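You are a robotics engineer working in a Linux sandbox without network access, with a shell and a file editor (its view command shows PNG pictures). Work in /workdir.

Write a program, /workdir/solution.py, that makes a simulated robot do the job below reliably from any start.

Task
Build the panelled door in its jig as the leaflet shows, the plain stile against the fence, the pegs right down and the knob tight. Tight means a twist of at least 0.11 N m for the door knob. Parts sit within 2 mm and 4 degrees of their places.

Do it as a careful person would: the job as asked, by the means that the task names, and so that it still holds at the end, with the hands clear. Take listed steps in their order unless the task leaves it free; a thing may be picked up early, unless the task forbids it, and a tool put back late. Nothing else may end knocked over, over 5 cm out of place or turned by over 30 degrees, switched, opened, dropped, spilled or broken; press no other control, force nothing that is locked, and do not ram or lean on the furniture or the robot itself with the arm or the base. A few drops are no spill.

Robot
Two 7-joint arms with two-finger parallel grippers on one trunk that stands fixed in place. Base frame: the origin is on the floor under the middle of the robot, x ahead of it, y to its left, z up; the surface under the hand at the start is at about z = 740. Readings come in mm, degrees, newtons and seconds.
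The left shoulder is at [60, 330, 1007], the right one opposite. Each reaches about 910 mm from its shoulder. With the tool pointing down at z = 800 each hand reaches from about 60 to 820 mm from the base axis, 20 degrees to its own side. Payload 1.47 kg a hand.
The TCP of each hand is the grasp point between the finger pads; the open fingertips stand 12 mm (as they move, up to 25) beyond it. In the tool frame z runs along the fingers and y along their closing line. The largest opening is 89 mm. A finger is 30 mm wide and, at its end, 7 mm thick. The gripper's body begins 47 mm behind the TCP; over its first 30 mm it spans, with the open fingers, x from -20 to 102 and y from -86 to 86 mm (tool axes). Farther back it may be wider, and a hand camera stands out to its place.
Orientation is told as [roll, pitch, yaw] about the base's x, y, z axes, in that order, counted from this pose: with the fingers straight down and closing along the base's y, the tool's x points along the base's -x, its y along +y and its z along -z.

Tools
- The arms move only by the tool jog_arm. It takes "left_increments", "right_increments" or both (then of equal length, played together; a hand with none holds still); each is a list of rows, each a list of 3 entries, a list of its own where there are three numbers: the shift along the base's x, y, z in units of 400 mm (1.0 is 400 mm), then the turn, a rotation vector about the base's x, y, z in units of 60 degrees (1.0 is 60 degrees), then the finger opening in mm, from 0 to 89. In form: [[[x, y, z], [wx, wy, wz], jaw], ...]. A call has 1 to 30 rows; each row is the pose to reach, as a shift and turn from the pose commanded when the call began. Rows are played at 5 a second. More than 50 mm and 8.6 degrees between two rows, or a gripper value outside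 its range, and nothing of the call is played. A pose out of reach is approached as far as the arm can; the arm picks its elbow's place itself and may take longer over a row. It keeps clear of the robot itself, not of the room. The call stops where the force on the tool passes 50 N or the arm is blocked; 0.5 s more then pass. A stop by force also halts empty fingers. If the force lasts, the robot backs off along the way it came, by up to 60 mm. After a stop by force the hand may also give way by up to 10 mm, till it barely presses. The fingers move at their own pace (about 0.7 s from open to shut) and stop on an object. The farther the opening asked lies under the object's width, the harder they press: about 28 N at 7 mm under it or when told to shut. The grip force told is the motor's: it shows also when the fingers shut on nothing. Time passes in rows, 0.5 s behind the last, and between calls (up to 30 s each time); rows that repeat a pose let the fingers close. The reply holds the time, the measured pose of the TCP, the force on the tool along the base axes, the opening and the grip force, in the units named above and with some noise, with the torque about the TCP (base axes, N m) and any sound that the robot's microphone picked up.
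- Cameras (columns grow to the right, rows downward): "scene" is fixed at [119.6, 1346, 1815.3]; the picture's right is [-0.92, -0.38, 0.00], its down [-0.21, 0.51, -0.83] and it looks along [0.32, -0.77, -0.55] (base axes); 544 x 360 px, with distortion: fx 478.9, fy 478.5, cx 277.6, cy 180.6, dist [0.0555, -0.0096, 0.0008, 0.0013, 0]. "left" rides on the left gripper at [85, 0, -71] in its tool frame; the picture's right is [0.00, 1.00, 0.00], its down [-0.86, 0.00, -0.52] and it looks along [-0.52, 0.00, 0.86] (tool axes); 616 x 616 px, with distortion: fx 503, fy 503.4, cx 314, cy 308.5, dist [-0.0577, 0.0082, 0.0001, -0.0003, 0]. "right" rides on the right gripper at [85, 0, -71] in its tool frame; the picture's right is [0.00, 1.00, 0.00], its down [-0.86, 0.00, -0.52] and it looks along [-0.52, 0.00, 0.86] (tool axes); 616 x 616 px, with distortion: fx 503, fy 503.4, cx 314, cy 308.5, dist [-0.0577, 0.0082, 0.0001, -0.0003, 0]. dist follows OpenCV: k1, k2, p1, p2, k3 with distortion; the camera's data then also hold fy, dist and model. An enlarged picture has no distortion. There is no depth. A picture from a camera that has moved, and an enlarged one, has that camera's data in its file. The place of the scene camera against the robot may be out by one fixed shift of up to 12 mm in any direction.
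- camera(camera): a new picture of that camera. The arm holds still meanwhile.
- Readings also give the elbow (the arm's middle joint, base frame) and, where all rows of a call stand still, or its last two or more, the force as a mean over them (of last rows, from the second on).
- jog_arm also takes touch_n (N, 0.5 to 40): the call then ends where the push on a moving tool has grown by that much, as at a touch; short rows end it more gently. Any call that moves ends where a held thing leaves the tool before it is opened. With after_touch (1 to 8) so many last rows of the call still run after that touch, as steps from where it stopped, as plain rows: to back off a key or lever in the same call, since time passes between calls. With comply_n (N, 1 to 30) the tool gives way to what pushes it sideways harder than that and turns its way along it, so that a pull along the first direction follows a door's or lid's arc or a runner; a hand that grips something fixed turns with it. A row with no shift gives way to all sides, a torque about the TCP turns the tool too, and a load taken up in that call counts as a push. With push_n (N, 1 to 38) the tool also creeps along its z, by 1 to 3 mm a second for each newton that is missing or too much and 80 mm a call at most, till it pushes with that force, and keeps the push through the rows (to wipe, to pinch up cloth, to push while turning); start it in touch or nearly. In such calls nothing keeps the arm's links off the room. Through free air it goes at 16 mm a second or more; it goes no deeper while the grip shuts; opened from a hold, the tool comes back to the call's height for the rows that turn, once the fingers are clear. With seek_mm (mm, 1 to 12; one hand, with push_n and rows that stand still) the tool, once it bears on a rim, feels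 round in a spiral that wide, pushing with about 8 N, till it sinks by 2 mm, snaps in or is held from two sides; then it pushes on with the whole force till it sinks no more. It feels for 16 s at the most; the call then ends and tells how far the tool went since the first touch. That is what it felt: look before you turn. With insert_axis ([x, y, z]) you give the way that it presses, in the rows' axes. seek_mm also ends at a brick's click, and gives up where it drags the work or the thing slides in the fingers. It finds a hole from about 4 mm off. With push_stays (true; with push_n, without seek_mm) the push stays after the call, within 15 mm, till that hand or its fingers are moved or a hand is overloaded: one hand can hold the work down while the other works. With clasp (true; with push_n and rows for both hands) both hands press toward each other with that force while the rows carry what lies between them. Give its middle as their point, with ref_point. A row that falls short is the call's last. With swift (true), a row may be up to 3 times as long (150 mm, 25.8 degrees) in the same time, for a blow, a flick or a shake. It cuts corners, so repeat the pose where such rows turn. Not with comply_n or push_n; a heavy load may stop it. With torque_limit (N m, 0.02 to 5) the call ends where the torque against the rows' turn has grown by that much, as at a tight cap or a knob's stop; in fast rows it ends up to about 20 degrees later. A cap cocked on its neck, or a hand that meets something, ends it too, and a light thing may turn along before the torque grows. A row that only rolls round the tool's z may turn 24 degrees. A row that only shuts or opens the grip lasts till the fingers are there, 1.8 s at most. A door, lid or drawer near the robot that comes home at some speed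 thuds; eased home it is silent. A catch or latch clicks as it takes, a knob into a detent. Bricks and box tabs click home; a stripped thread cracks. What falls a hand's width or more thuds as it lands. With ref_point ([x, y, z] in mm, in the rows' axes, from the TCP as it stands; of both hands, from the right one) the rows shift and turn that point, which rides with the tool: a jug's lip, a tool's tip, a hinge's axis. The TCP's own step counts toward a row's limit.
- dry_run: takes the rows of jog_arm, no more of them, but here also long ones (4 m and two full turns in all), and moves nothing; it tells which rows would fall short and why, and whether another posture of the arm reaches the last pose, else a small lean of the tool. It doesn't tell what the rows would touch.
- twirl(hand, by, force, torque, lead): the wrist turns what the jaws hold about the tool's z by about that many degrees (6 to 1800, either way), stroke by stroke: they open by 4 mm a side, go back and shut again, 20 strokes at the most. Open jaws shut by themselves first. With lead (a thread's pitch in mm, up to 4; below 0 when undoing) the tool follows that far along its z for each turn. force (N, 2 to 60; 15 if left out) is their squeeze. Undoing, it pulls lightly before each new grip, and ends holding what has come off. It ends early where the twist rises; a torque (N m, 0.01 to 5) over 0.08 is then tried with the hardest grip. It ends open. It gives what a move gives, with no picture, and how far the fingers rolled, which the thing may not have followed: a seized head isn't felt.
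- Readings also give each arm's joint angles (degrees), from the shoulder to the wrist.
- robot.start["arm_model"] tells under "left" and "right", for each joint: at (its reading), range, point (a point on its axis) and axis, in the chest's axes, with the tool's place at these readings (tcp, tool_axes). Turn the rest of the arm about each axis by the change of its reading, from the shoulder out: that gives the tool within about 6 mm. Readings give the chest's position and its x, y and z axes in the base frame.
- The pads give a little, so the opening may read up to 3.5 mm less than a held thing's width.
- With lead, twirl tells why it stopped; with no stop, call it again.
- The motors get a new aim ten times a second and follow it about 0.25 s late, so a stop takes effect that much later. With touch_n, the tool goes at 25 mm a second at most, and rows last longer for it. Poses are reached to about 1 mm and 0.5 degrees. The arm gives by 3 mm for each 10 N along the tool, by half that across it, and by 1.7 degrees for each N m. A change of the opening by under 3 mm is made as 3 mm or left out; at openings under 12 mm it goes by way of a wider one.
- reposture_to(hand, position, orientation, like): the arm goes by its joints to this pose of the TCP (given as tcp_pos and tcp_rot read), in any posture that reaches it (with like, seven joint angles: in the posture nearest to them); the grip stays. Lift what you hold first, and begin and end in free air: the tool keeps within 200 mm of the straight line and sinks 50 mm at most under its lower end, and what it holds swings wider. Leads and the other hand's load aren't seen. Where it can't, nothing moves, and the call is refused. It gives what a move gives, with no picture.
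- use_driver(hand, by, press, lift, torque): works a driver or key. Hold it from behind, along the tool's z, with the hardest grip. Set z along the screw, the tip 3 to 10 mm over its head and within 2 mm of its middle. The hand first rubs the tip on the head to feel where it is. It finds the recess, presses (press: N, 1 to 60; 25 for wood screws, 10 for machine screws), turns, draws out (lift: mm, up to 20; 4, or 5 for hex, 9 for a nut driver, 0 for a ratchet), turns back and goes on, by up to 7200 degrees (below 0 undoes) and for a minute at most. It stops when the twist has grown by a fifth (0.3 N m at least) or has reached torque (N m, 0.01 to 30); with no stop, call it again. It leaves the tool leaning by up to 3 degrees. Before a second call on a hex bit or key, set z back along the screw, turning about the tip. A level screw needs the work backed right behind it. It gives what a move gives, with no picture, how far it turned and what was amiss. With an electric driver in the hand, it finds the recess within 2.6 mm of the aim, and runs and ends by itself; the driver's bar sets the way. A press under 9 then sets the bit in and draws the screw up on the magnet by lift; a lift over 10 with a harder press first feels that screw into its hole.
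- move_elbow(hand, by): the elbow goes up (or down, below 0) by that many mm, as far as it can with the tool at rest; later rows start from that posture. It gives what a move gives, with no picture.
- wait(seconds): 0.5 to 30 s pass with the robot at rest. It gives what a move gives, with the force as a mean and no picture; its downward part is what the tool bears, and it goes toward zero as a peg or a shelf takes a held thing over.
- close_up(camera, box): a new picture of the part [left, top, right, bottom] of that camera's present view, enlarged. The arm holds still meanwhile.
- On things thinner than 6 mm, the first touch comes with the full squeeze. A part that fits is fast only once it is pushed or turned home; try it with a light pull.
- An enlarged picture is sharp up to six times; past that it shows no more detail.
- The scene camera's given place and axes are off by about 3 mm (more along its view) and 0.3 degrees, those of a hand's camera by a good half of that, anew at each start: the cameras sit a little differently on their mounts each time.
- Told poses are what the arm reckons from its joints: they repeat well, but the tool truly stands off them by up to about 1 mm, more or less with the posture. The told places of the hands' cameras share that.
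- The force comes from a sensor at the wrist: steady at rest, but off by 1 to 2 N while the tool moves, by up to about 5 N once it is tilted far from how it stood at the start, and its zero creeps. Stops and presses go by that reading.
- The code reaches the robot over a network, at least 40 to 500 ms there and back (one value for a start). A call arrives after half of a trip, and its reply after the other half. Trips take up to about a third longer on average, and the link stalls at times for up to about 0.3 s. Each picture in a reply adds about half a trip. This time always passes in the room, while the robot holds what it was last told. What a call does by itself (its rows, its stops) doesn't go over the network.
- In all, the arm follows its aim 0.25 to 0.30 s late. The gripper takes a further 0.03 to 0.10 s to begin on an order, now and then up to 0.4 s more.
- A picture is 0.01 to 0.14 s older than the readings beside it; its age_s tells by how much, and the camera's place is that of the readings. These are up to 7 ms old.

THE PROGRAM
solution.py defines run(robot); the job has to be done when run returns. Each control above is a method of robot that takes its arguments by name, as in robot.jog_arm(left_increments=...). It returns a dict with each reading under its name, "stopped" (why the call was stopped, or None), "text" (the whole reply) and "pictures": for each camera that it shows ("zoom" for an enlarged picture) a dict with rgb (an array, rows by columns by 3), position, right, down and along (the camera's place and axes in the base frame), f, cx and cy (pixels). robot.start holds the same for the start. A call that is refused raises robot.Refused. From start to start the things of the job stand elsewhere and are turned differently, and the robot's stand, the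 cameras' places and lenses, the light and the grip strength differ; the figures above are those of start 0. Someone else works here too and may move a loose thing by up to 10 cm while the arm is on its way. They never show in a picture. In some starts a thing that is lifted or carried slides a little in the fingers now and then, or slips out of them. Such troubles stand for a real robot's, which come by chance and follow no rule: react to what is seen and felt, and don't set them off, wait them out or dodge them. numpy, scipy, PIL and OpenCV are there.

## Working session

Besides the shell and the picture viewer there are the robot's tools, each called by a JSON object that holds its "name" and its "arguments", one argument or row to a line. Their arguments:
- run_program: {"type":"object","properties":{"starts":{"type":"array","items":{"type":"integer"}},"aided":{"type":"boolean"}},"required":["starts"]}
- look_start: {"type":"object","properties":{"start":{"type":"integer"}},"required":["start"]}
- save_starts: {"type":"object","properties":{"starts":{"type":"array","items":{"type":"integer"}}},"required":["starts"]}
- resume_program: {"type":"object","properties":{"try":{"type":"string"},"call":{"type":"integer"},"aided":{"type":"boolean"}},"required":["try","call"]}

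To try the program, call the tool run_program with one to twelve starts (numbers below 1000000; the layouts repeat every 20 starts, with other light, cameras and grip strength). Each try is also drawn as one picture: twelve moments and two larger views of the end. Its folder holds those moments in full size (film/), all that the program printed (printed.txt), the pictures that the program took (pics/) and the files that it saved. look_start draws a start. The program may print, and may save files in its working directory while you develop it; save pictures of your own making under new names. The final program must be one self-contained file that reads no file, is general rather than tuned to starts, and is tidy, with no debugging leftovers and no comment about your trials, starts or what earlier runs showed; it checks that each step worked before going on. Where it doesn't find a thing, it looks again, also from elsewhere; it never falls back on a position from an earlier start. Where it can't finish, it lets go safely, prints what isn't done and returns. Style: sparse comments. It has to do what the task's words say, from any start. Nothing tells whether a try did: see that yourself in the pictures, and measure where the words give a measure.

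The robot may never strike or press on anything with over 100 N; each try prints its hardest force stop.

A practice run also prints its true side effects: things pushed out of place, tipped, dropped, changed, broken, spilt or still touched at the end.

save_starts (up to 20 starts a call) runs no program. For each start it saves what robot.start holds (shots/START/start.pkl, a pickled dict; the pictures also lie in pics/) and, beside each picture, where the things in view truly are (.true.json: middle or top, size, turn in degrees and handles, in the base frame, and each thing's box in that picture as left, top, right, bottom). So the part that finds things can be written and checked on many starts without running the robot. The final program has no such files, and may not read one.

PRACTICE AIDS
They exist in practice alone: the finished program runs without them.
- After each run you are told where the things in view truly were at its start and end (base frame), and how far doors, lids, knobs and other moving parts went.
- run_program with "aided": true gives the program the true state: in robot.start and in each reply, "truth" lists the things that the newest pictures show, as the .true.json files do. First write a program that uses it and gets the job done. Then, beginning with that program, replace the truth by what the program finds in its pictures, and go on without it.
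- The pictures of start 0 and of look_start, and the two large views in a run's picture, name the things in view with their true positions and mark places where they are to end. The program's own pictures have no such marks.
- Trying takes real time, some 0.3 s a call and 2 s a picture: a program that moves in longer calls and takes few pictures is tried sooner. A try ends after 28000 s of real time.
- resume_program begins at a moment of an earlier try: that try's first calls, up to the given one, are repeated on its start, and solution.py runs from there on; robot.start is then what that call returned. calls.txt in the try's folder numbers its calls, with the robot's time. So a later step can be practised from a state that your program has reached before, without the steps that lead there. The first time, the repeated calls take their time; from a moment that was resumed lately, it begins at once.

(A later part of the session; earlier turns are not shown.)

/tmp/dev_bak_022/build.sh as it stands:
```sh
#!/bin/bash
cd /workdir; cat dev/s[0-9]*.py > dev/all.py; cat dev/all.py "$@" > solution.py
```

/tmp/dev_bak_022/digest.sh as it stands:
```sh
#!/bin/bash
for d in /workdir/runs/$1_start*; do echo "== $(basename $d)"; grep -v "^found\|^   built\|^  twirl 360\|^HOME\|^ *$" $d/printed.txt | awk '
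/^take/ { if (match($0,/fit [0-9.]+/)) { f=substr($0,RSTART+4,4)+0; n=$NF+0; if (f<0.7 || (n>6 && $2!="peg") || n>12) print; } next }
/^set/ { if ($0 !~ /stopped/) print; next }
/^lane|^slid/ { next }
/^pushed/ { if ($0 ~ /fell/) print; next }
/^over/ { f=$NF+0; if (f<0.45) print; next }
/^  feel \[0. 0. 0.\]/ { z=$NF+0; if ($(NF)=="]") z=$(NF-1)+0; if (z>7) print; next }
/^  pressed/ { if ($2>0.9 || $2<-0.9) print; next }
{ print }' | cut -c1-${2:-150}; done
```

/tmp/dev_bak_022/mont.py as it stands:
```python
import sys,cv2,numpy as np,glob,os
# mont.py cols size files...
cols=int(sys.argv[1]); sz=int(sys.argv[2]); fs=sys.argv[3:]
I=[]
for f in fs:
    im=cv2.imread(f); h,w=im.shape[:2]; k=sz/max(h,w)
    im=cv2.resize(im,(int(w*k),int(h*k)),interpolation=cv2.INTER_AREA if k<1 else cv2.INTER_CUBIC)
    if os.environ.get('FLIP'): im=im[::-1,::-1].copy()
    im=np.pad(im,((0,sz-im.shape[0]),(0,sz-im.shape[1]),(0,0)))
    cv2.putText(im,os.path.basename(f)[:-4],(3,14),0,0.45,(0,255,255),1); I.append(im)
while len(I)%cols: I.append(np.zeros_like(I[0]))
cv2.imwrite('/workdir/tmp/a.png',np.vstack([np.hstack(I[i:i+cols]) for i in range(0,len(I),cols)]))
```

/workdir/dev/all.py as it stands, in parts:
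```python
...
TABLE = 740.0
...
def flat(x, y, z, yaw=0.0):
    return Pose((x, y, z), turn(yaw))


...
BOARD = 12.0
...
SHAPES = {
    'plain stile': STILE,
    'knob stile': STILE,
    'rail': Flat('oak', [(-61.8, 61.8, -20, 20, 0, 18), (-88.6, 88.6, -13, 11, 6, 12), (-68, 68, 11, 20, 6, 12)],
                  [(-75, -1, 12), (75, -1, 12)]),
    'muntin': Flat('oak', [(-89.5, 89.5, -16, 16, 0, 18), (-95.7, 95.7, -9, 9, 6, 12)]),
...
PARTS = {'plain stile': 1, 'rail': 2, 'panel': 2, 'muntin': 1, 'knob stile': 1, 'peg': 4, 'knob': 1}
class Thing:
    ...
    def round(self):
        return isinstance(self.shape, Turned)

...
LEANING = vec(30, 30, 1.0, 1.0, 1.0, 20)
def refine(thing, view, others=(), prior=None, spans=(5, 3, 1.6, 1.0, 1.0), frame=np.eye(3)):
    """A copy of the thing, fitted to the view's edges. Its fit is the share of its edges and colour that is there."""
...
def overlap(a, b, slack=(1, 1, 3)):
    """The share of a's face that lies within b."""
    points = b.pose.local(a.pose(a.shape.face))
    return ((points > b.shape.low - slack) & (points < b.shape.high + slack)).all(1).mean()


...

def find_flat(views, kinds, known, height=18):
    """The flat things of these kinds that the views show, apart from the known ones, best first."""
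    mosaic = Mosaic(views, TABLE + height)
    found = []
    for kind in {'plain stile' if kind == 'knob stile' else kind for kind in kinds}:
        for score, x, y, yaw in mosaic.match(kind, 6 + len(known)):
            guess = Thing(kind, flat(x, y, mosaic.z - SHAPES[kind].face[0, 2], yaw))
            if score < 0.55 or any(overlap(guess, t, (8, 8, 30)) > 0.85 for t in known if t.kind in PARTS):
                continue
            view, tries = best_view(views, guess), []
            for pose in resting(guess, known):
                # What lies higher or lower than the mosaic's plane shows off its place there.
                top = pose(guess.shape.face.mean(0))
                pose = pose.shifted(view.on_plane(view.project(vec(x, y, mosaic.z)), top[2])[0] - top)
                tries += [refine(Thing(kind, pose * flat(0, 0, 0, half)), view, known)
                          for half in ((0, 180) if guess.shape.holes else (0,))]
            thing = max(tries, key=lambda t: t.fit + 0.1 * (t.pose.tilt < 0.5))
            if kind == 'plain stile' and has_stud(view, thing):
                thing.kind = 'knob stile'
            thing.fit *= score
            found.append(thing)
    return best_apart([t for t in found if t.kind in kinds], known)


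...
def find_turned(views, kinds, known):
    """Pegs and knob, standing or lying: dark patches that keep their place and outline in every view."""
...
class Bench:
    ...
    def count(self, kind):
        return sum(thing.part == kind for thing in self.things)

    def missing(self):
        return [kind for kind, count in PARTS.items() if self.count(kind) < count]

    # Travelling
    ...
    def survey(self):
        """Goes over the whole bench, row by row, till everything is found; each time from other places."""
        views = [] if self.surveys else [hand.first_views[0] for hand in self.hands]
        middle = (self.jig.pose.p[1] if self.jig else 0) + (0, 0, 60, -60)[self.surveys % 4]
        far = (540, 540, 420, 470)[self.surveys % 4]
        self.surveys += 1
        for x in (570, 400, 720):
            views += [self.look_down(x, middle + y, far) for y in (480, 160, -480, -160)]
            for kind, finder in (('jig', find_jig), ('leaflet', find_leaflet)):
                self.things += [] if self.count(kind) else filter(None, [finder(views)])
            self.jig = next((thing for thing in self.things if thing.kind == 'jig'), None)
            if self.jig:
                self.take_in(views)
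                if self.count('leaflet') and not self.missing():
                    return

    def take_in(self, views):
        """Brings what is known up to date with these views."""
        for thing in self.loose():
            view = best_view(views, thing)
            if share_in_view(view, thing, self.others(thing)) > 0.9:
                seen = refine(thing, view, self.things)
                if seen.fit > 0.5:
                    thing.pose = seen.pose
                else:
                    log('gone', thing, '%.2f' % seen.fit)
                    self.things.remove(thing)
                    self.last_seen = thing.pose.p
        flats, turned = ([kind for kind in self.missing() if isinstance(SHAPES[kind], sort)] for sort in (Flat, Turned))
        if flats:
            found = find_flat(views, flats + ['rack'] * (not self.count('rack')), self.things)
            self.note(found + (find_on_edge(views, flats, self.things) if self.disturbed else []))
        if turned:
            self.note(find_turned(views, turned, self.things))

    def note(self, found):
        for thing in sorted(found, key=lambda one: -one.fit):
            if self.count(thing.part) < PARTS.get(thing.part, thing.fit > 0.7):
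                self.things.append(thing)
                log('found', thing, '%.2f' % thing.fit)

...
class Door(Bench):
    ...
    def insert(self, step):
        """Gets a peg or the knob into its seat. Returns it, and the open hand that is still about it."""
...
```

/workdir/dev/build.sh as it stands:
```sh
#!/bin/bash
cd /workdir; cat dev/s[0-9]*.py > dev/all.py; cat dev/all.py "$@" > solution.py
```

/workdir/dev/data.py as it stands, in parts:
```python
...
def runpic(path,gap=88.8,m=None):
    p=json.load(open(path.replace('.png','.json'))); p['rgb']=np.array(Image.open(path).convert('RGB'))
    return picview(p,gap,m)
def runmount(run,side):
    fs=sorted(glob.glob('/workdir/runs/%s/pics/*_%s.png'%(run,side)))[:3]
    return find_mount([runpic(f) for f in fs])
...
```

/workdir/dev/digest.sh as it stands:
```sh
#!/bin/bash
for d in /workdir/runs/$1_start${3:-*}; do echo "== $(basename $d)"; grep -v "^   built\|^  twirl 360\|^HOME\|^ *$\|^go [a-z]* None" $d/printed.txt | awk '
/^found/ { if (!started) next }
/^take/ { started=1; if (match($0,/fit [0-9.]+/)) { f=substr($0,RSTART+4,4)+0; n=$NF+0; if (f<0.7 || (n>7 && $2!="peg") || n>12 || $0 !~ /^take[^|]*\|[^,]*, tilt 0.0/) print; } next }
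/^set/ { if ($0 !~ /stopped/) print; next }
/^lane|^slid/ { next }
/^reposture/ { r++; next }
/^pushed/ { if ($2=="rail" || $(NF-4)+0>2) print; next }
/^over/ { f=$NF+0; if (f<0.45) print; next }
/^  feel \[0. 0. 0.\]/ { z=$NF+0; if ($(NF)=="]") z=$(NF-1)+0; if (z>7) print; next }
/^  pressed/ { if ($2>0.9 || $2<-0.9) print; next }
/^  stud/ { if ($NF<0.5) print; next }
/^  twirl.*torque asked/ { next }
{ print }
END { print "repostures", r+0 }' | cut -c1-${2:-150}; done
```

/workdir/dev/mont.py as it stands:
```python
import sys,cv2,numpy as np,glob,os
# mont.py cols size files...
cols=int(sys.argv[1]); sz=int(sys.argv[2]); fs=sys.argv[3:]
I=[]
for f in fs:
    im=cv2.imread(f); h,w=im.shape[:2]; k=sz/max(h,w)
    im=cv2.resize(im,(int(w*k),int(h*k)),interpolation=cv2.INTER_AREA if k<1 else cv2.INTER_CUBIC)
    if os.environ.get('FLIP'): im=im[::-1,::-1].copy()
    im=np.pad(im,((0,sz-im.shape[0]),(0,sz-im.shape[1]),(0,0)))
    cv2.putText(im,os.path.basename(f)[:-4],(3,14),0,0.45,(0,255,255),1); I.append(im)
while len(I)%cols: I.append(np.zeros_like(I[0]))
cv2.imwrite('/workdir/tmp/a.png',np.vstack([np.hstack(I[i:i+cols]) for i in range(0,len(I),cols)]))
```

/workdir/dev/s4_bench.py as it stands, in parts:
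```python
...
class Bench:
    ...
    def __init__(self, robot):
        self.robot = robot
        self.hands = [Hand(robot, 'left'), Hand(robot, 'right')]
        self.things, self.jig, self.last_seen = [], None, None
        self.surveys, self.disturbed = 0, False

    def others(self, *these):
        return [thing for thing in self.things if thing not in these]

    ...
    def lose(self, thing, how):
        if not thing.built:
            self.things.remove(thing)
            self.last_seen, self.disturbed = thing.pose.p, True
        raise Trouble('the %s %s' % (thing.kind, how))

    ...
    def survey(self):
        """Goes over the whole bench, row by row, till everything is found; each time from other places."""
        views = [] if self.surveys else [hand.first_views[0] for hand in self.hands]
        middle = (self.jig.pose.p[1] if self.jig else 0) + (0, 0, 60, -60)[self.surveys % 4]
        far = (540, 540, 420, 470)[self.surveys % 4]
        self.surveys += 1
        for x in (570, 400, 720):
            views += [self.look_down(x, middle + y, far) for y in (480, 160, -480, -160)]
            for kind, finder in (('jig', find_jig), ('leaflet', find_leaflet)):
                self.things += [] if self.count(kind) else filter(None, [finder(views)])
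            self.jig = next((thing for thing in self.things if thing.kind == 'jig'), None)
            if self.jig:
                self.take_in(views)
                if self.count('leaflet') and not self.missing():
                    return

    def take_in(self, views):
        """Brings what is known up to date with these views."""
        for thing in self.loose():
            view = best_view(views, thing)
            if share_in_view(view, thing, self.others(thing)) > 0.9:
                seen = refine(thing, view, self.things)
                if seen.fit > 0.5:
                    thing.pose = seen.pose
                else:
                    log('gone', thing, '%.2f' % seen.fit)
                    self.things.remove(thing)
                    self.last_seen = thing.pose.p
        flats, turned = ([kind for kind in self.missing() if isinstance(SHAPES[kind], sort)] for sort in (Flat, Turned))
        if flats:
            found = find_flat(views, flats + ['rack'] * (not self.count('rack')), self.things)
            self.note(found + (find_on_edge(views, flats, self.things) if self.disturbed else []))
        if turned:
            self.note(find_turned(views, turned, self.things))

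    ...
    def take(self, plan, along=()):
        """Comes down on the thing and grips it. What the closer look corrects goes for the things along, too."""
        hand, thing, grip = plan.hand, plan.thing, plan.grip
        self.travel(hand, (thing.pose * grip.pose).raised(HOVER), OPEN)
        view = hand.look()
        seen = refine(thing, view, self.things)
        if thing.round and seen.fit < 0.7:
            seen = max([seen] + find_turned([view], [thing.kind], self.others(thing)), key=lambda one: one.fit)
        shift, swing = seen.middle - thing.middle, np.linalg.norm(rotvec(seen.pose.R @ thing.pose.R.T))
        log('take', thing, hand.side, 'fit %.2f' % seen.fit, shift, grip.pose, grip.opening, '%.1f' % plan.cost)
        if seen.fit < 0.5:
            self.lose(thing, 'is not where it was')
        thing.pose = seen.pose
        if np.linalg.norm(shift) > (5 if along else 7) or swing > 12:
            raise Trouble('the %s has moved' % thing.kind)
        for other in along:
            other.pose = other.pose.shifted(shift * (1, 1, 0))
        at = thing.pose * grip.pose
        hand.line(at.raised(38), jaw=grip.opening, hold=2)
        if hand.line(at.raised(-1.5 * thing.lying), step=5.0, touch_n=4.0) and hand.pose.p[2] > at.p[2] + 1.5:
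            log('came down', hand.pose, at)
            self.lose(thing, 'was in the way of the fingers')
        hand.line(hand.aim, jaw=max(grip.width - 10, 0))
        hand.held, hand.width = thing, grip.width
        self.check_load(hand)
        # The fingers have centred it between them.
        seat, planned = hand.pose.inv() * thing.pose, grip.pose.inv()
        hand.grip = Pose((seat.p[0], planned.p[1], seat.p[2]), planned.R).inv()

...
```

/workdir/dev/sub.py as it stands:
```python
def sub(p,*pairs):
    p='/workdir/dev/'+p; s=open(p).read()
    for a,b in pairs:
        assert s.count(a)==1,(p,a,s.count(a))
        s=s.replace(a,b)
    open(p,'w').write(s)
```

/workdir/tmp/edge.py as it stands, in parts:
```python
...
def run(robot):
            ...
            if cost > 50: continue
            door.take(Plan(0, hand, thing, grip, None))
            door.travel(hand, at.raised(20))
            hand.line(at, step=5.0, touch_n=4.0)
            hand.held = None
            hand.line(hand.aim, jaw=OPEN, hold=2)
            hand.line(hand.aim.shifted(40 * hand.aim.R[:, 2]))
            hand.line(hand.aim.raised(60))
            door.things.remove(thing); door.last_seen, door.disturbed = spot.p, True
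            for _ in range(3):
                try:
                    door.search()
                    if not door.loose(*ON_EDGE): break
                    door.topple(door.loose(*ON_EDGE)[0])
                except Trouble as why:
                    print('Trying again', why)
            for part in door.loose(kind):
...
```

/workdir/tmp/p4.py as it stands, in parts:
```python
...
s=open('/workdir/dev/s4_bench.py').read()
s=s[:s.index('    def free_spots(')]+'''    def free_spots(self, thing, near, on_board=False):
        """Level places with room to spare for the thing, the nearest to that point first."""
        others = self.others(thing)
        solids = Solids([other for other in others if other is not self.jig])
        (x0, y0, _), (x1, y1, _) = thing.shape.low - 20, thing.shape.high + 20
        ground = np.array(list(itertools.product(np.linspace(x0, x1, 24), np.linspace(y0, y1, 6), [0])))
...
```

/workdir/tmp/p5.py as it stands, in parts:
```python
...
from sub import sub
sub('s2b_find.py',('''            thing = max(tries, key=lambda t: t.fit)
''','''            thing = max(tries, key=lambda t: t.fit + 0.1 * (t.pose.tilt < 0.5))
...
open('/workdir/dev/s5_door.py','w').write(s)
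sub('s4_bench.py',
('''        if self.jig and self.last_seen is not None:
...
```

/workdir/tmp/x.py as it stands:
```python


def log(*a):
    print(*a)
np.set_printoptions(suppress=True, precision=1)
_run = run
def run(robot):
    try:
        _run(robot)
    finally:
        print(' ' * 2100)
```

```bash
cd /workdir; dev/digest.sh 028 135 | grep -v "no longer between" | awk '{ if ($0==last) c++; else { if (c) print "  (x" c ")"; c=0; print }; last=$0 }' | head -230
```

```text
== 028_start10
pushed plain stile right 24.3 [ 0.6 -0.5  0.3]
INJECT rail at (621.8, 59.0, 789.2 | yaw -179.7, tilt 0.0)
found rail (621.1, 60.1, 752.0 | yaw 0.2, tilt 0.0) 0.92
found rail (609.2, -29.1, 752.0 | yaw -8.7, tilt 0.0) 0.86
found rail (668.0, -292.2, 740.0 | yaw -176.7, tilt 0.0) 0.87
pass on rail (668.0, -292.2, 740.0 | yaw -176.7, tilt 0.0)
drag rail (668.0, -292.2, 740.0 | yaw -176.7, tilt 0.0) [-13.5 -26.8  -0. ] stopped in [ -9.5 -24.3   0.3] [ 2.5  1.5 12.7]
SHORT right [ 0.4 -0.6 -9.1] [-0.  0.  0.] [-37.7, 48.2, 49.7, 94.1, -42.2, 58.3, 22.7] 
Trying again: the rail has been drawn aside.
found rail (653.5, -317.0, 740.0 | yaw -172.9, tilt 0.0) 0.87
INJECT panel at (633.2, 293.1, 825.3 | yaw 106.5, tilt 0.0)
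found panel (646.0, 336.2, 740.0 | yaw 107.5, tilt 0.0) 1.00
found panel (678.7, 346.1, 740.0 | yaw 107.1, tilt 0.0) 0.99
INJECT muntin at (593.4, -544.0, 813.0 | yaw 141.7, tilt 0.1)
found muntin (595.3, -543.5, 740.0 | yaw 140.6, tilt 0.0) 0.96
  caught -174.9 -174.5 [-4.9 -2.9  3.4] 0.47
  slanted -171.6 [0.9 0.4 3.8]
SPLAY -110
drag rail (654.9, -161.0, 752.0 | yaw -179.8, tilt 0.0) [ 0. -3. -0.] stopped in [ 0.4 -0.3  0.2] [-1.   2.5  7.3]
SHORT right [-0.5 -0.  -4.7] [ 0.1  0.3 -0. ] [-20.9, 50.9, 50.6, 86.5, -42.1, 63.2, 38.9] 
Trying again: the rail has been drawn aside.
tenons ['111.4', '-112.4']
INJECT knob stile at (571.5, -132.5, 827.8 | yaw -127.0, tilt 0.2)
found knob stile (582.1, -162.3, 766.0 | yaw 39.4, tilt 12.9) 0.67
tenons ['111.8', '-111.6']
take knob stile (581.7, -162.6, 766.0 | yaw 39.4, tilt 12.9) right fit 0.98 [0.8 1.1 2.1] (0.0, 0.0, 26.9 | yaw 180.0, tilt 0.0) 48 0.5
tenons ['111.4', '-112.3']
pushed rail right 0.4 [ 2.  -1.1  0.1]
tenons ['111.6', '-109.4']
tenons ['111.1', '-109.4']
INJECT peg at (726.4, -161.2, 844.4 | yaw -135.0, tilt 12.2)
found peg (700.1, -108.5, 768.0 | yaw 0.0, tilt 0.0) 1.00
INJECT peg at (729.6, -159.2, 843.9 | yaw 105.0, tilt 0.1)
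found peg (736.8, -181.6, 775.0 | yaw 121.3, tilt 90.0) 0.70
pass on peg (737.6, -181.1, 775.0 | yaw 121.7, tilt 90.0)
take peg (737.6, -181.1, 775.0 | yaw 121.7, tilt 90.0) right fit 0.85 [-0.2  0.8  0. ] (-24.0, -0.0, 34.3 | yaw 0.0, tilt 35.0) 22 4.6
INJECT peg at (675.6, -245.0, 832.0 | yaw 92.3, tilt 28.1)
found peg (639.7, -222.2, 747.5 | yaw 92.6, tilt 61.5) 0.69
pass on peg (639.1, -227.6, 747.5 | yaw 87.7, tilt 61.5)
take peg (639.1, -227.6, 747.5 | yaw 87.7, tilt 61.5) right fit 0.77 [ 0.6 -5.4  0. ] (-24.0, 0.0, 34.3 | yaw 180.0, tilt 35.0) 22 2.8
set peg None [-0.   0.5 -3.8] [1.3 0.  0.3]
Trying again: the peg has moved.
pass on peg (648.0, -245.8, 745.0 | yaw 31.1, tilt 90.0)
take peg (648.0, -245.8, 745.0 | yaw 31.1, tilt 90.0) right fit 1.00 [1.3 0.2 0. ] (-24.0, 0.0, 5.7 | yaw 180.0, tilt 145.0) 22 4.8
SHORT right [  8.3 -33.1  -0.5] [  7.1   0.2 -12.1] [15.8, 74.0, -4.6, 23.8, -155.0, -76.7, 102.8] 
INJECT peg at (614.0, -86.9, 830.5 | yaw -92.7, tilt 20.9)
found peg (598.7, -117.9, 771.6 | yaw 90.2, tilt 90.0) 0.89
pass on peg (598.3, -116.4, 771.6 | yaw 89.9, tilt 90.0)
take peg (598.3, -116.4, 771.6 | yaw 89.9, tilt 90.0) left fit 0.89 [0.7 0.9 0. ] (-23.5, -0.0, 20.0 | yaw 144.7, tilt 90.0) 52 4.7
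pass on peg (661.0, 132.8, 745.0 | yaw 120.0, tilt 90.0)
take peg (661.0, 132.8, 745.0 | yaw 120.0, tilt 90.0) left fit 1.00 [-0.5 -0.3  0. ] (-24.0, -0.0, 34.3 | yaw 0.0, tilt 35.0) 22 4.0
INJECT knob at (545.1, -185.7, 842.4 | yaw 105.1, tilt 0.3)
Trying again: no knob is to be seen.
  (x4)
Not finished: no knob is to be seen. Not done: knob, squaring up.
repostures 8
== 028_start11
INJECT rail at (584.3, 186.8, 827.8 | yaw -179.5, tilt 0.1)
found rail (608.9, 238.6, 740.0 | yaw -2.2, tilt 0.0) 0.89
INJECT panel at (628.8, -154.9, 826.1 | yaw -136.9, tilt 0.1)
found panel (695.0, -203.4, 740.0 | yaw 1.6, tilt 0.0) 0.92
SPLAY -110
drag rail (605.8, -60.6, 752.0 | yaw -179.6, tilt 0.0) [ 0. -3.  0.] stopped in [ 0.2 -0.1 -0.2] [-1.3  1.5  6.3]
SHORT right [ 0.4 -0.7 -4.6] [-0.  -0.  -0.1] [-20.5, 61.9, 68.9, 88.3, -59.9, 72.3, 57.3] 
Trying again: the rail has been drawn aside.
tenons ['111.9', '-111.9']
INJECT knob stile at (519.6, -2.5, 828.3 | yaw -112.2, tilt 0.1)
found knob stile (532.7, -34.9, 765.3 | yaw 59.5, tilt 12.0) 0.74
tenons ['111.8', '-112.1']
take knob stile (532.3, -35.0, 765.3 | yaw 59.4, tilt 12.0) left fit 0.85 [0.7 2.5 0.7] (0.0, 0.0, 26.9 | yaw -0.0, tilt 0.0) 48 0.3
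tenons ['111.5', '-112.1']
pushed rail right 0.4 [-0.1 -0.7 -0.7]
tenons ['111.9', '-109.7']
tenons ['110.7', '-110.0']
INJECT peg at (542.2, 207.7, 844.6 | yaw 170.0, tilt 12.2)
found peg (659.7, 301.6, 745.0 | yaw 142.9, tilt 90.0) 0.90
INJECT peg at (578.4, 423.1, 844.5 | yaw -158.8, tilt 12.1)
found peg (569.1, 486.7, 740.0 | yaw -0.0, tilt 0.0) 1.00
INJECT peg at (512.4, 110.7, 851.2 | yaw -128.9, tilt 0.3)
found peg (450.8, 163.1, 757.0 | yaw 0.0, tilt 90.0) 0.83
pass on peg (449.8, 162.8, 757.0 | yaw 0.2, tilt 90.0)
take peg (449.8, 162.8, 757.0 | yaw 0.2, tilt 90.0) right fit 0.97 [-0.8 -0.5  0. ] (-24.0, 0.0, 5.7 | yaw 180.0, tilt 145.0) 22 4.6
INJECT peg at (467.3, 100.0, 837.7 | yaw 164.1, tilt 39.0)
found peg (455.5, 121.1, 757.0 | yaw 12.2, tilt 90.0) 0.77
pass on peg (456.1, 121.8, 757.0 | yaw 12.0, tilt 90.0)
take peg (456.1, 121.8, 757.0 | yaw 12.0, tilt 90.0) left fit 0.85 [-0.6 -0.6  0. ] (-24.0, 0.0, 5.7 | yaw 180.0, tilt 145.0) 22 4.6
pass on peg (659.3, 300.6, 745.0 | yaw 144.0, tilt 90.0)
take peg (659.3, 300.6, 745.0 | yaw 144.0, tilt 90.0) left fit 1.00 [-0.1  1.1  0. ] (-24.0, -0.0, 34.3 | yaw 0.0, tilt 35.0) 22 4.0
  feel [0. 0. 0.] [ 0.1 -0.5 14.3]
INJECT knob at (495.9, -62.5, 842.4 | yaw 109.8, tilt 0.2)
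found knob (476.2, -188.6, 767.0 | yaw 0.0, tilt 180.0) 0.83
pass on knob (476.2, -188.6, 767.0 | yaw 0.0, tilt 180.0)
take knob (476.2, -188.6, 767.0 | yaw 0.0, tilt 180.0) right fit 0.98 [ 0.9  0.1 -0. ] (-0.0, 0.0, -0.8 | yaw -180.0, tilt 180.0) 42 3.
pass on knob (581.3, -150.8, 767.0 | yaw -0.0, tilt 180.0)
take knob (581.3, -150.8, 767.0 | yaw -0.0, tilt 180.0) right fit 0.98 [ 0.1 -0.5 -0. ] (-0.0, 0.0, -0.8 | yaw -180.0, tilt 180.0) 42 3
INJECT knob at (580.8, -151.7, 818.2 | yaw 179.9, tilt 0.1)
found knob (581.3, -148.1, 767.0 | yaw -0.0, tilt 180.0) 0.84
pass on knob (581.1, -148.6, 767.0 | yaw -0.0, tilt 180.0)
take knob (581.1, -148.6, 767.0 | yaw -0.0, tilt 180.0) right fit 1.00 [ 0.   1.8 -0. ] (0.0, -0.0, -0.8 | yaw -180.0, tilt 180.0) 42 3
INJECT knob at (521.6, -170.8, 816.5 | yaw -179.9, tilt 0.4)
found knob (521.7, -208.8, 749.5 | yaw -164.2, tilt 72.0) 0.78
pass on knob (521.7, -208.8, 749.5 | yaw -164.2, tilt 72.0)
take knob (521.7, -208.8, 749.5 | yaw -164.2, tilt 72.0) left fit 0.94 [0.4 1.5 0. ] (-14.1, -0.0, 34.3 | yaw 0.0, tilt 27.0) 42 2.9
  knob 0.4
square [-0.9  1.   0.6  0.9]
  nudge [-0.4 -0.  -0. ] 0.87
square [ 0.4  0.7 -0.1  0.8]
The door is built.
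repostures 13
== 028_start5
INJECT rail at (501.3, -176.9, 827.3 | yaw 178.9, tilt 0.2)
found rail (516.2, -232.4, 740.0 | yaw 178.9, tilt 0.0) 0.79
INJECT panel at (510.5, -288.4, 826.5 | yaw -171.2, tilt 0.3)
found panel (522.8, -315.4, 740.0 | yaw 1.5, tilt 0.0) 0.99
INJECT muntin at (502.9, -185.9, 827.5 | yaw -138.8, tilt 0.1)
found muntin (527.3, -235.2, 740.0 | yaw 30.9, tilt 0.0) 0.95
  caught -174.6 -174.6 [-7.1  1.2  4.9] 0.57
  slanted -171.6 [-1.8  0.   3.7]
SPLAY 110
drag rail (504.6, 158.1, 752.0 | yaw -0.3, tilt 0.0) [0. 3. 0.] stopped in [ 0.2 -0.5 -0.4] [-2.4 -3.1  8. ]
SHORT left [-0.   0.5 -4.4] [-0.   0.   0.1] [-23.2, 20.0, 44.9, 125.9, -21.4, 41.5, 36.1] 
Trying again: the rail has been drawn aside.
tenons ['110.9', '-110.5']
INJECT knob stile at (390.2, 48.2, 809.6 | yaw 89.9, tilt 0.0)
gone peg (429.7, 555.9, 740.0 | yaw 0.0, tilt 0.0) 0.42
found knob stile (394.4, 29.0, 758.9 | yaw 96.7, tilt 19.6) 0.83
found peg (430.1, 556.1, 740.0 | yaw -0.0, tilt 0.0) 1.00
tenons ['111.5', '-110.3']
take knob stile (393.0, 28.9, 759.1 | yaw 96.9, tilt 21.7) right fit 0.99 [ 0.5  2.4 -0. ] (0.0, 0.0, 30.9 | yaw 180.0, tilt 0.0) 48 1.
tenons ['111.1', '-110.5']
  caught -212.9 -210.6 [-1.2 -0.9  3. ] 0.01
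  caught -209.7 -207.2 [-1.6  0.5  3.6] -0.06
tenons ['110.1', '-110.3']
INJECT peg at (400.7, 357.0, 852.4 | yaw 71.9, tilt 0.1)
found peg (382.0, 377.4, 744.0 | yaw -0.0, tilt 0.0) 0.72
take peg (382.0, 377.4, 744.0 | yaw -0.0, tilt 0.0) left fit 0.52 [ 5.  13.2 -3. ] (0.0, 0.0, 50.0 | yaw 75.0, tilt 0.0) 22 5.0
Trying again: the peg has moved.
INJECT peg at (429.6, 203.8, 852.4 | yaw 53.8, tilt 0.3)
found peg (349.3, 284.7, 745.0 | yaw 40.5, tilt 90.0) 0.71
pass on peg (349.3, 284.7, 745.0 | yaw 40.5, tilt 90.0)
take peg (349.3, 284.7, 745.0 | yaw 40.5, tilt 90.0) right fit 0.80 [-1.1  2.2  0. ] (-24.0, -0.0, -0.3 | yaw -180.0, tilt 145.0) 22 4.
INJECT peg at (427.1, -165.9, 843.0 | yaw 125.4, tilt 30.4)
found peg (409.4, -150.4, 745.0 | yaw 91.1, tilt 90.0) 0.80
pass on peg (409.4, -152.9, 745.0 | yaw 91.4, tilt 90.0)
take peg (409.4, -152.9, 745.0 | yaw 91.4, tilt 90.0) right fit 0.95 [ 0.9  1.5 -0. ] (-24.0, -0.0, 5.7 | yaw -180.0, tilt 145.0) 22 3.
pass on peg (381.3, 370.7, 761.0 | yaw 75.9, tilt 90.0)
take peg (381.3, 370.7, 761.0 | yaw 75.9, tilt 90.0) left fit 0.49 [ -4.1 -41.5   3. ] (-24.0, 0.0, 34.3 | yaw -0.0, tilt 35.0) 22 4.7
Trying again: the peg is not where it was.
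found peg (381.1, 378.1, 744.0 | yaw 0.0, tilt 0.0) 0.66
take peg (381.1, 378.1, 744.0 | yaw 0.0, tilt 0.0) left fit 0.63 [ 2.8  3.9 -0. ] (0.0, 0.0, 50.0 | yaw 60.0, tilt 0.0) 22 5.0
INJECT peg at (430.2, 157.0, 844.1 | yaw 29.8, tilt 0.3)
found peg (430.4, 155.7, 752.0 | yaw -0.0, tilt 0.0) 0.97
  knob 0.3
square [-0.9  0.3  0.4  0.1]
square [ 0.2  0.4 -0.1  0.2]
The door is built.
repostures 6
== 028_start8
INJECT plain stile at (491.1, -0.5, 828.1 | yaw -89.7, tilt 0.1)
found plain stile (497.2, 23.8, 757.2 | yaw -102.2, tilt 2.6) 0.74
take plain stile (497.2, 23.9, 756.8 | yaw -102.2, tilt 2.4) left fit 0.98 [-1.2  1.2  0. ] (0.0, 0.0, 26.9 | yaw 180.0, tilt 0.0) 48 0
INJECT rail at (445.6, -159.3, 827.5 | yaw 178.5, tilt 0.1)
Trying again: no rail is to be seen.
  (x4)
Not finished: no rail is to be seen. Not done: rail, panel, muntin, panel, knob stile, peg, peg, peg, peg, knob, squaring up.
repostures 2
```

```bash
cd /workdir; P=runs/028_start8/pics; ls $P/*.png | xargs -n1 basename | sed -n 12,30p | tr '\n' ' '; grep -n "INJECT rail" -A12 runs/028_start8/printed.txt | cut -c1-100 | head -8
```

```text
037_left.png 041_left.png 043_right.png 047_right.png 051_left.png 063_right.png 066_right.png 068_right.png 072_left.png 082_left.png 086_right.png 103_right.png 106_left.png 117_left.png 122_right.png 132_right.png 136_right.png 144_right.png 146_right.png 77:INJECT rail at (445.6, -159.3, 827.5 | yaw 178.5, tilt 0.1)
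78-Trying again: the rail is no longer between the fingers.
79-go right None (392.2, -159.3, 1132.6 | yaw 180.0, tilt 26.2) [-94.6, 46.8, 150.3, 128.2, -44.6, 8
80-go right None (537.5, -159.3, 1125.1 | yaw 180.0, tilt 4.2) [-51.9, 18.6, 86.7, 87.2, -20.7, 87.9
81-go left None (533.9, 479.1, 1175.6 | yaw 180.0, tilt 31.2) [-96.9, 67.2, 130.3, 106.9, -66.1, 89.
82-go right None (400.0, -480.0, 1040.0 | yaw -150.0, tilt 0.0) [-114.0, 60.9, 124.5, 121.3, -46.8, 
83-go left None (533.9, 159.1, 1175.6 | yaw 180.0, tilt 31.2) [-71.7, 39.9, 125.4, 106.3, -57.7, 80.
84-go right None (533.9, -480.9, 1175.6 | yaw 180.0, tilt 31.2) [-109.9, 53.1, 125.7, 108.4, -51.2, 
```

```bash
cd /workdir; P=runs/028_start8/pics; python dev/mont.py 2 560 $P/132_right.png $P/136_right.png
```

```text
(no output)
```

View /workdir/tmp/a.png

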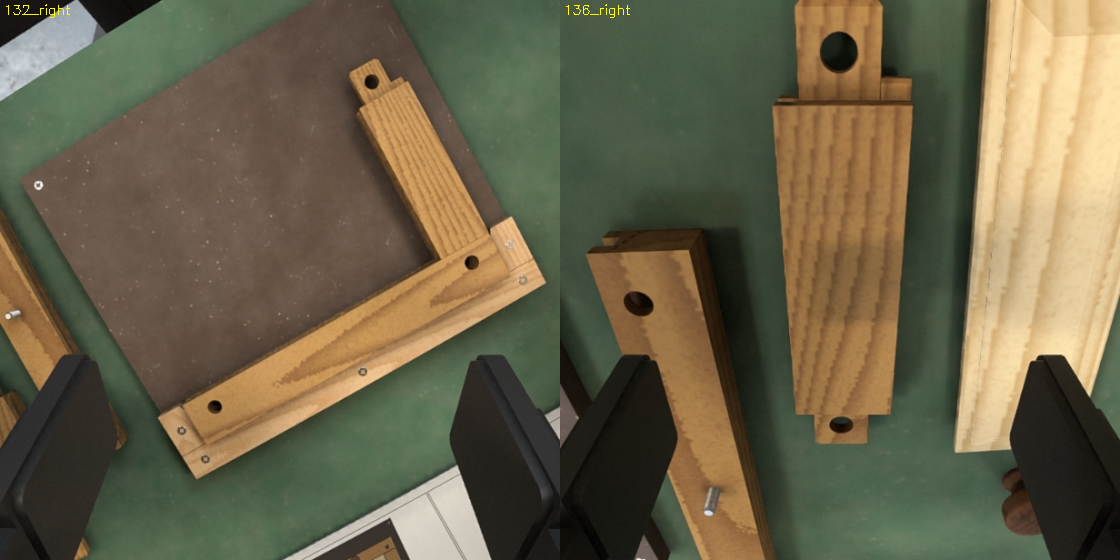

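```bash
cd /workdir; P=runs/028_start8/pics; python dev/mont.py 2 560 $P/144_right.png $P/146_right.png
```

```text
(no output)
```

View /workdir/tmp/a.png

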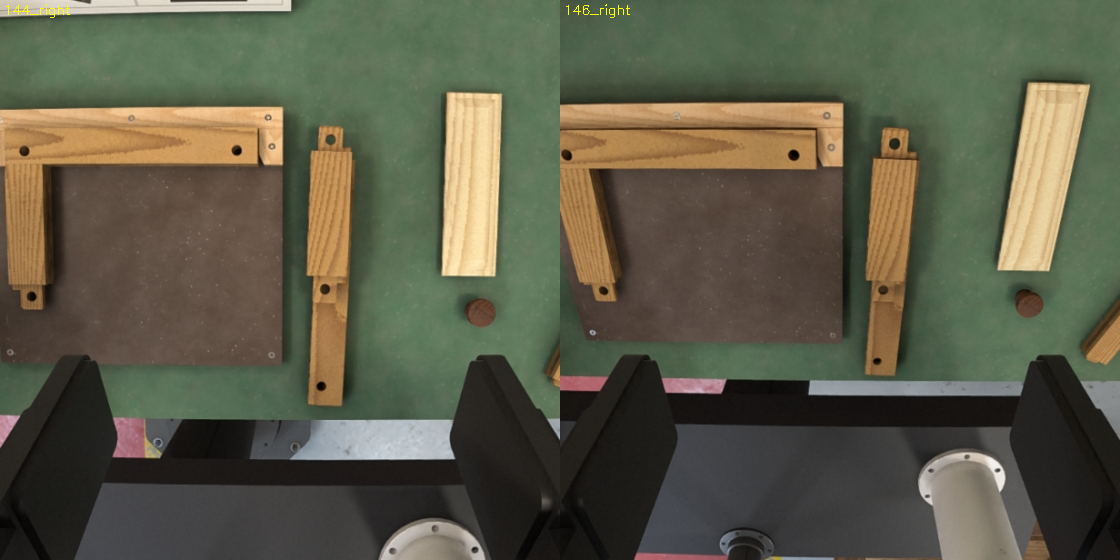

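```bash
cd /workdir; cat > tmp/t.py <<'EOF'
import sys; sys.path.insert(0,'dev')
from sub import sub
sub('s2b_find.py',
("""def find_flat(views, kinds, known, height=18):
    \"\"\"The flat things of these kinds that the views show, apart from the known ones, best first.\"\"\"
""","""def find_flat(views, kinds, known, height=18, piled=False):
    \"\"\"The flat things of these kinds that the views show, best first; with piled, also those right on top of known ones.\"\"\"
"""),
("""            if score < 0.55 or any(overlap(guess, t, (8, 8, 30)) > 0.85 for t in known if t.kind in PARTS):""",
"""            if score < 0.55 or not piled and any(overlap(guess, t, (8, 8, 30)) > 0.85 for t in known if t.kind in PARTS):"""))
sub('s4_bench.py',
("""                if self.count('leaflet') and not self.missing():
                    return
""","""                if self.count('leaflet') and not self.missing():
                    return
        if self.disturbed:
            self.note(find_flat(views, self.missing(Flat), self.things, 30, piled=True))
"""),
("""    def missing(self):
        return [kind for kind, count in PARTS.items() if self.count(kind) < count]
""","""    def missing(self, sort=Shape):
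        return [kind for kind, count in PARTS.items() if self.count(kind) < count and isinstance(SHAPES[kind], sort)]
"""),
("""        flats, turned = ([kind for kind in self.missing() if isinstance(SHAPES[kind], sort)] for sort in (Flat, Turned))
""","""        flats, turned = self.missing(Flat), self.missing(Turned)
"""))
EOF
python tmp/t.py; dev/build.sh tmp/x.py; ls runs/028_start8/pics/*.png | xargs -n1 basename | sed -n 31,50p | tr '\n' ' '; cat > tmp/t2.py <<'EOF'
from data import *
import all as A, inspect, os
src=inspect.getsource(A.find_flat).replace("thing.fit *= score","print('      ',thing,'%.2f %.2f'%(thing.fit,score),[round(t.fit,2) for t in tries]) if thing.fit*score>0.3 else 0; thing.fit *= score").replace("def find_flat","def ff")
exec(src,A.__dict__)
run='028_start8'
m={s:runmount(run,s) for s in ('left','right')}
names=[os.path.basename(f)[:-4] for f in sorted(glob.glob('/workdir/runs/%s/pics/*.png'%run))]
i=names.index('146_right')
for nn in (names[i-1:i+1], names[i+1:i+13], names[i+15:i+27]):
    V=[runpic('/workdir/runs/%s/pics/%s.png'%(run,n),m=m[n.split('_')[1]]) for n in nn]
    if len(nn)==2: pass
    jig=Thing('jig',flat(553,0,752,0))
    known=[jig,Thing('plain stile',flat(535,0,752,-90)),Thing('rail',flat(455,110,752,0)),Thing('knob stile',flat(393,-207,740,178)),Thing('muntin',flat(368,-501,740,156)),Thing('panel',flat(474,414,740,-36)),Thing('panel',flat(499,-355,740,0))]
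    print(nn)
    for x in A.ff(V,['rail'],known,30,True)[:3]: print('   ',x,round(x.fit,2))
EOF
dev/py tmp/t2.py
```

```text
148_left.png 152_left.png 154_right.png 157_right.png 160_left.png 163_left.png 165_right.png 168_right.png 171_left.png 174_left.png 177_right.png 180_right.png 184_right.png 188_left.png 190_left.png 193_right.png 196_right.png 199_left.png 202_left.png 204_right.png ['144_right', '146_right']
       rail (461.4, -202.1, 758.0 | yaw 178.4, tilt 0.0) 0.71 0.86 [np.float64(0.71), np.float64(0.47), np.float64(0.71), np.float64(0.47)]
       rail (539.9, -66.8, 770.0 | yaw 89.7, tilt 0.0) 0.45 0.67 [np.float64(0.45), np.float64(0.42), np.float64(0.45), np.float64(0.42)]
    rail (461.4, -202.1, 758.0 | yaw 178.4, tilt 0.0) 0.61
['148_left', '152_left', '154_right', '157_right', '160_left', '163_left', '165_right', '168_right', '171_left', '174_left', '177_right', '180_right']
       rail (464.0, -202.7, 758.0 | yaw 178.2, tilt 0.0) 0.92 0.84 [np.float64(0.92), np.float64(0.58), np.float64(0.92), np.float64(0.58)]
       rail (451.1, 113.3, 770.0 | yaw -0.3, tilt 0.0) 0.51 0.68 [np.float64(0.51), np.float64(0.38), np.float64(0.51), np.float64(0.38)]
    rail (464.0, -202.7, 758.0 | yaw 178.2, tilt 0.0) 0.77
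['190_left', '193_right', '196_right', '199_left', '202_left', '204_right', '207_right', '211_left', '213_left', '215_right', '218_right', '222_right']
       rail (464.4, -203.0, 758.0 | yaw 178.8, tilt 0.0) 0.85 0.82 [np.float64(0.54), np.float64(0.66), np.float64(0.65), np.float64(0.85), np.float64(0.65), np.float64(0.85)]
    rail (464.4, -203.0, 758.0 | yaw 178.8, tilt 0.0) 0.7
```

```bash
cd /workdir; cat > tmp/t.py <<'EOF'
import sys; sys.path.insert(0,'dev')
from sub import sub
sub('s4_bench.py',
("""        self.surveys, self.disturbed = 0, False
""","""        self.surveys = 0
"""),
("""            self.last_seen, self.disturbed = thing.pose.p, True
""","""            self.last_seen = thing.pose.p
"""),
("""        if self.disturbed:
            self.note(find_flat(views, self.missing(Flat)""","""        if self.jig:
            self.note(find_flat(views, self.missing(Flat)"""),
("""                self.take_in(views)
                if self.count('leaflet')""","""                self.take_in(views, fallen=self.surveys > 1)
                if self.count('leaflet')"""),
("""    def take_in(self, views):""","""    def take_in(self, views, fallen=True):"""),
("if self.disturbed else []","if fallen else []"),
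("""        if thing.round and seen.fit < 0.7:
            seen = max([seen] + find_turned([view], [thing.kind], self.others(thing)), key=lambda one: one.fit)
""","""        if seen.fit < 0.7 and thing.round:
            seen = max([seen] + find_turned([view], [thing.kind], self.others(thing)), key=lambda one: one.fit)
        elif seen.fit < 0.7 and thing.pose.p[2] > TABLE + BOARD + 2:
            seen = max(seen, refine(thing, view, self.things, 2 * LEANING), key=lambda one: one.fit)
"""))
EOF
python tmp/t.py; sed -i 's/door.last_seen, door.disturbed = spot.p, True/door.last_seen = spot.p/' tmp/edge.py; dev/build.sh tmp/x.py; sed -n 136,146p runs/028_start8/calls.txt | cut -c1-80; grep -n camera runs/028_start8/calls.txt | sed -n 24,32p
```

```text
136 324.8 s camera
137 333.9 s jog_arm
138 334.3 s camera
139 337.5 s jog_arm
140 340.3 s jog_arm
141 340.7 s camera
142 343.6 s jog_arm
143 344.0 s camera
144 347.4 s jog_arm
145 350.3 s jog_arm
146 350.8 s camera
104:104 254.0 s camera
107:107 261.1 s camera
114:114 274.0 s camera
116:116 276.7 s camera
118:118 283.6 s camera
121:121 290.1 s camera
123:123 293.3 s camera
126:126 299.9 s camera
128:128 308.8 s camera
```

{"name": "resume_program", "arguments": {
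  "try": "028_start8",
  "call": 142
}}

```text
start 8: the program crashed; ended at 344 s after 0 calls; force stops 0; side effects: none; picture: runs/029_start8/film.png
truly, at the start (base frame, mm): plain stile middle [528.0, 200.0, 749.0], turned 172.0 degrees; knob stile middle [393.0, -207.0, 755.0], turned 178.0 degrees; muntin middle [368.0, -501.0, 749.0], turned 156.0 degrees; door rail middle [501.0, 278.0, 749.0], turned 88.0 degrees; door panel middle [474.0, 414.0, 748.0], turned -36.0 degrees; door rail middle [503.0, -280.0, 749.0], turned -94.0 degrees; door panel middle [499.0, -355.0, 748.0], turned 0.0 degrees; walnut peg middle [313.0, 454.0, 760.0], turned 109.0 degrees; walnut peg middle [330.0, 370.0, 764.0], turned -90.0 degrees; walnut peg middle [330.0, 330.0, 764.0], turned -90.0 degrees; walnut peg middle [330.0, 290.0, 764.0], turned -90.0 degrees; door knob middle [365.0, -365.0, 754.0], turned 123.0 degrees; leaflet middle [775.0, 47.0, 873.0], turned -90.0 degrees
truly, at the end (base frame, mm): plain stile middle [535.0, 0.0, 761.0], turned -90.0 degrees; knob stile middle [393.0, -207.0, 755.0], turned 178.0 degrees; muntin middle [368.0, -501.0, 749.0], turned 156.0 degrees; door rail middle [455.0, 110.0, 761.0], turned 90.0 degrees; door panel middle [474.0, 414.0, 748.0], turned -36.0 degrees; door rail middle [465.0, -202.0, 770.0], turned -92.0 degrees; door panel middle [499.0, -355.0, 748.0], turned 0.0 degrees; walnut peg middle [330.0, 370.0, 764.0], turned -90.0 degrees; walnut peg middle [330.0, 330.0, 764.0], turned -90.0 degrees; walnut peg middle [330.0, 290.0, 764.0], turned -90.0 degrees; door knob middle [365.0, -365.0, 754.0], turned 123.0 degrees; leaflet middle [775.0, 47.0, 873.0], turned -90.0 degrees
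                                                                                                                                                                                                                                                                                                                                                                                                                                                                                                                                                                                                                                                                                                                                                                                                                                                                                                                                                                                                                                                                                                                                                                                                                                                                                                                                                                                                                                                                                                                                                                                                                                                                                                                                                            
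Traceback (most recent call last):
  File "solution.py", line 1813, in run
    _run(robot)
    ~~~~^^^^^^^
  File "solution.py", line 1795, in run
    door = Door(robot)
  File "solution.py", line 1410, in __init__
    super().__init__(robot)
    ~~~~~~~~~~~~~~~~^^^^^^^
  File "solution.py", line 1010, in __init__
    self.hands = [Hand(robot, 'left'), Hand(robot, 'right')]
                  ~~~~^^^^^^^^^^^^^^^
  File "solution.py", line 777, in __init__
    view = View(robot.start['pictures'][side], self.pose, self.gap)
                ~~~~~~~~~~~~~~~~~~~~~~~^^^^^^
KeyError: 'left'
```

```bash
cd /workdir; ls runs | tail -2; dev/digest.sh 029 135
```

```text
028_start8
029_start8
== 029_start8
Traceback (most recent call last):
  File "solution.py", line 1813, in run
    _run(robot)
    ~~~~^^^^^^^
  File "solution.py", line 1795, in run
    door = Door(robot)
  File "solution.py", line 1410, in __init__
    super().__init__(robot)
    ~~~~~~~~~~~~~~~~^^^^^^^
  File "solution.py", line 1010, in __init__
    self.hands = [Hand(robot, 'left'), Hand(robot, 'right')]
                  ~~~~^^^^^^^^^^^^^^^
  File "solution.py", line 777, in __init__
    view = View(robot.start['pictures'][side], self.pose, self.gap)
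                ~~~~~~~~~~~~~~~~~~~~~~~^^^^^^
KeyError: 'left'
repostures 0
```

```bash
cd /workdir; cat > tmp/res.py <<'EOF'

_run2 = run
def run(robot):
    rows = [[[0, 0, 0.04 * i], [0, 0, 0], 89] for i in (0, 0, 0, 1, 2, 2, 2)]
    reply = robot.jog_arm(left_increments=rows, right_increments=rows)
    pics = {side: robot.camera(camera=side)['pictures'][side] for side in ('left', 'right')}
    robot.start.update(reply); robot.start['pictures'] = pics
    _run2(robot)
EOF
dev/build.sh tmp/x.py tmp/res.py
```

```text
(no output)
```

{"name": "resume_program", "arguments": {
  "try": "028_start8",
  "call": 142
}}

```text
start 8: the program ran to its end; ended at 3314 s after 1144 calls; force stops 0; side effects: none; picture: runs/030_start8/film.png
truly, at the start (base frame, mm): plain stile middle [528.0, 200.0, 749.0], turned 172.0 degrees; knob stile middle [393.0, -207.0, 755.0], turned 178.0 degrees; muntin middle [368.0, -501.0, 749.0], turned 156.0 degrees; door rail middle [501.0, 278.0, 749.0], turned 88.0 degrees; door panel middle [474.0, 414.0, 748.0], turned -36.0 degrees; door rail middle [503.0, -280.0, 749.0], turned -94.0 degrees; door panel middle [499.0, -355.0, 748.0], turned 0.0 degrees; walnut peg middle [313.0, 454.0, 760.0], turned 109.0 degrees; walnut peg middle [330.0, 370.0, 764.0], turned -90.0 degrees; walnut peg middle [330.0, 330.0, 764.0], turned -90.0 degrees; walnut peg middle [330.0, 290.0, 764.0], turned -90.0 degrees; door knob middle [365.0, -365.0, 754.0], turned 123.0 degrees; leaflet middle [775.0, 47.0, 873.0], turned -90.0 degrees
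truly, at the end (base frame, mm): plain stile middle [535.0, 1.0, 761.0], turned -90.0 degrees; knob stile middle [393.0, -207.0, 755.0], turned 178.0 degrees; muntin middle [368.0, -501.0, 749.0], turned 156.0 degrees; door rail middle [455.0, 111.0, 761.0], turned 90.0 degrees; door panel middle [474.0, 414.0, 748.0], turned -36.0 degrees; door rail middle [465.0, -202.0, 770.0], turned -92.0 degrees; door panel middle [499.0, -355.0, 748.0], turned 0.0 degrees; walnut peg middle [313.0, 454.0, 760.0], turned 109.0 degrees; walnut peg middle [330.0, 330.0, 764.0], turned -90.0 degrees; walnut peg middle [330.0, 290.0, 764.0], turned -90.0 degrees; door knob middle [365.0, -365.0, 754.0], turned 123.0 degrees; leaflet middle [775.0, 47.0, 873.0], turned -90.0 degrees
.2) [-31.2, 66.6, 104.2, 88.2, -93.8, 88.6, 60.1]
go right None (487.8, -25.9, 999.1 | yaw -30.0, tilt 26.2) [-20.3, 84.4, 115.9, 80.7, -59.9, 112.6, -75.9]
   built plain stile [ 0.   1.2 -0. ] 0.84
   built rail [ 0.4  1.5 -0. ] 0.98
Trying again: no rail is to be seen.
Not finished: no rail is to be seen. Not done: rail, panel, muntin, panel, knob stile, peg, peg, peg, peg, knob, squaring up.
```

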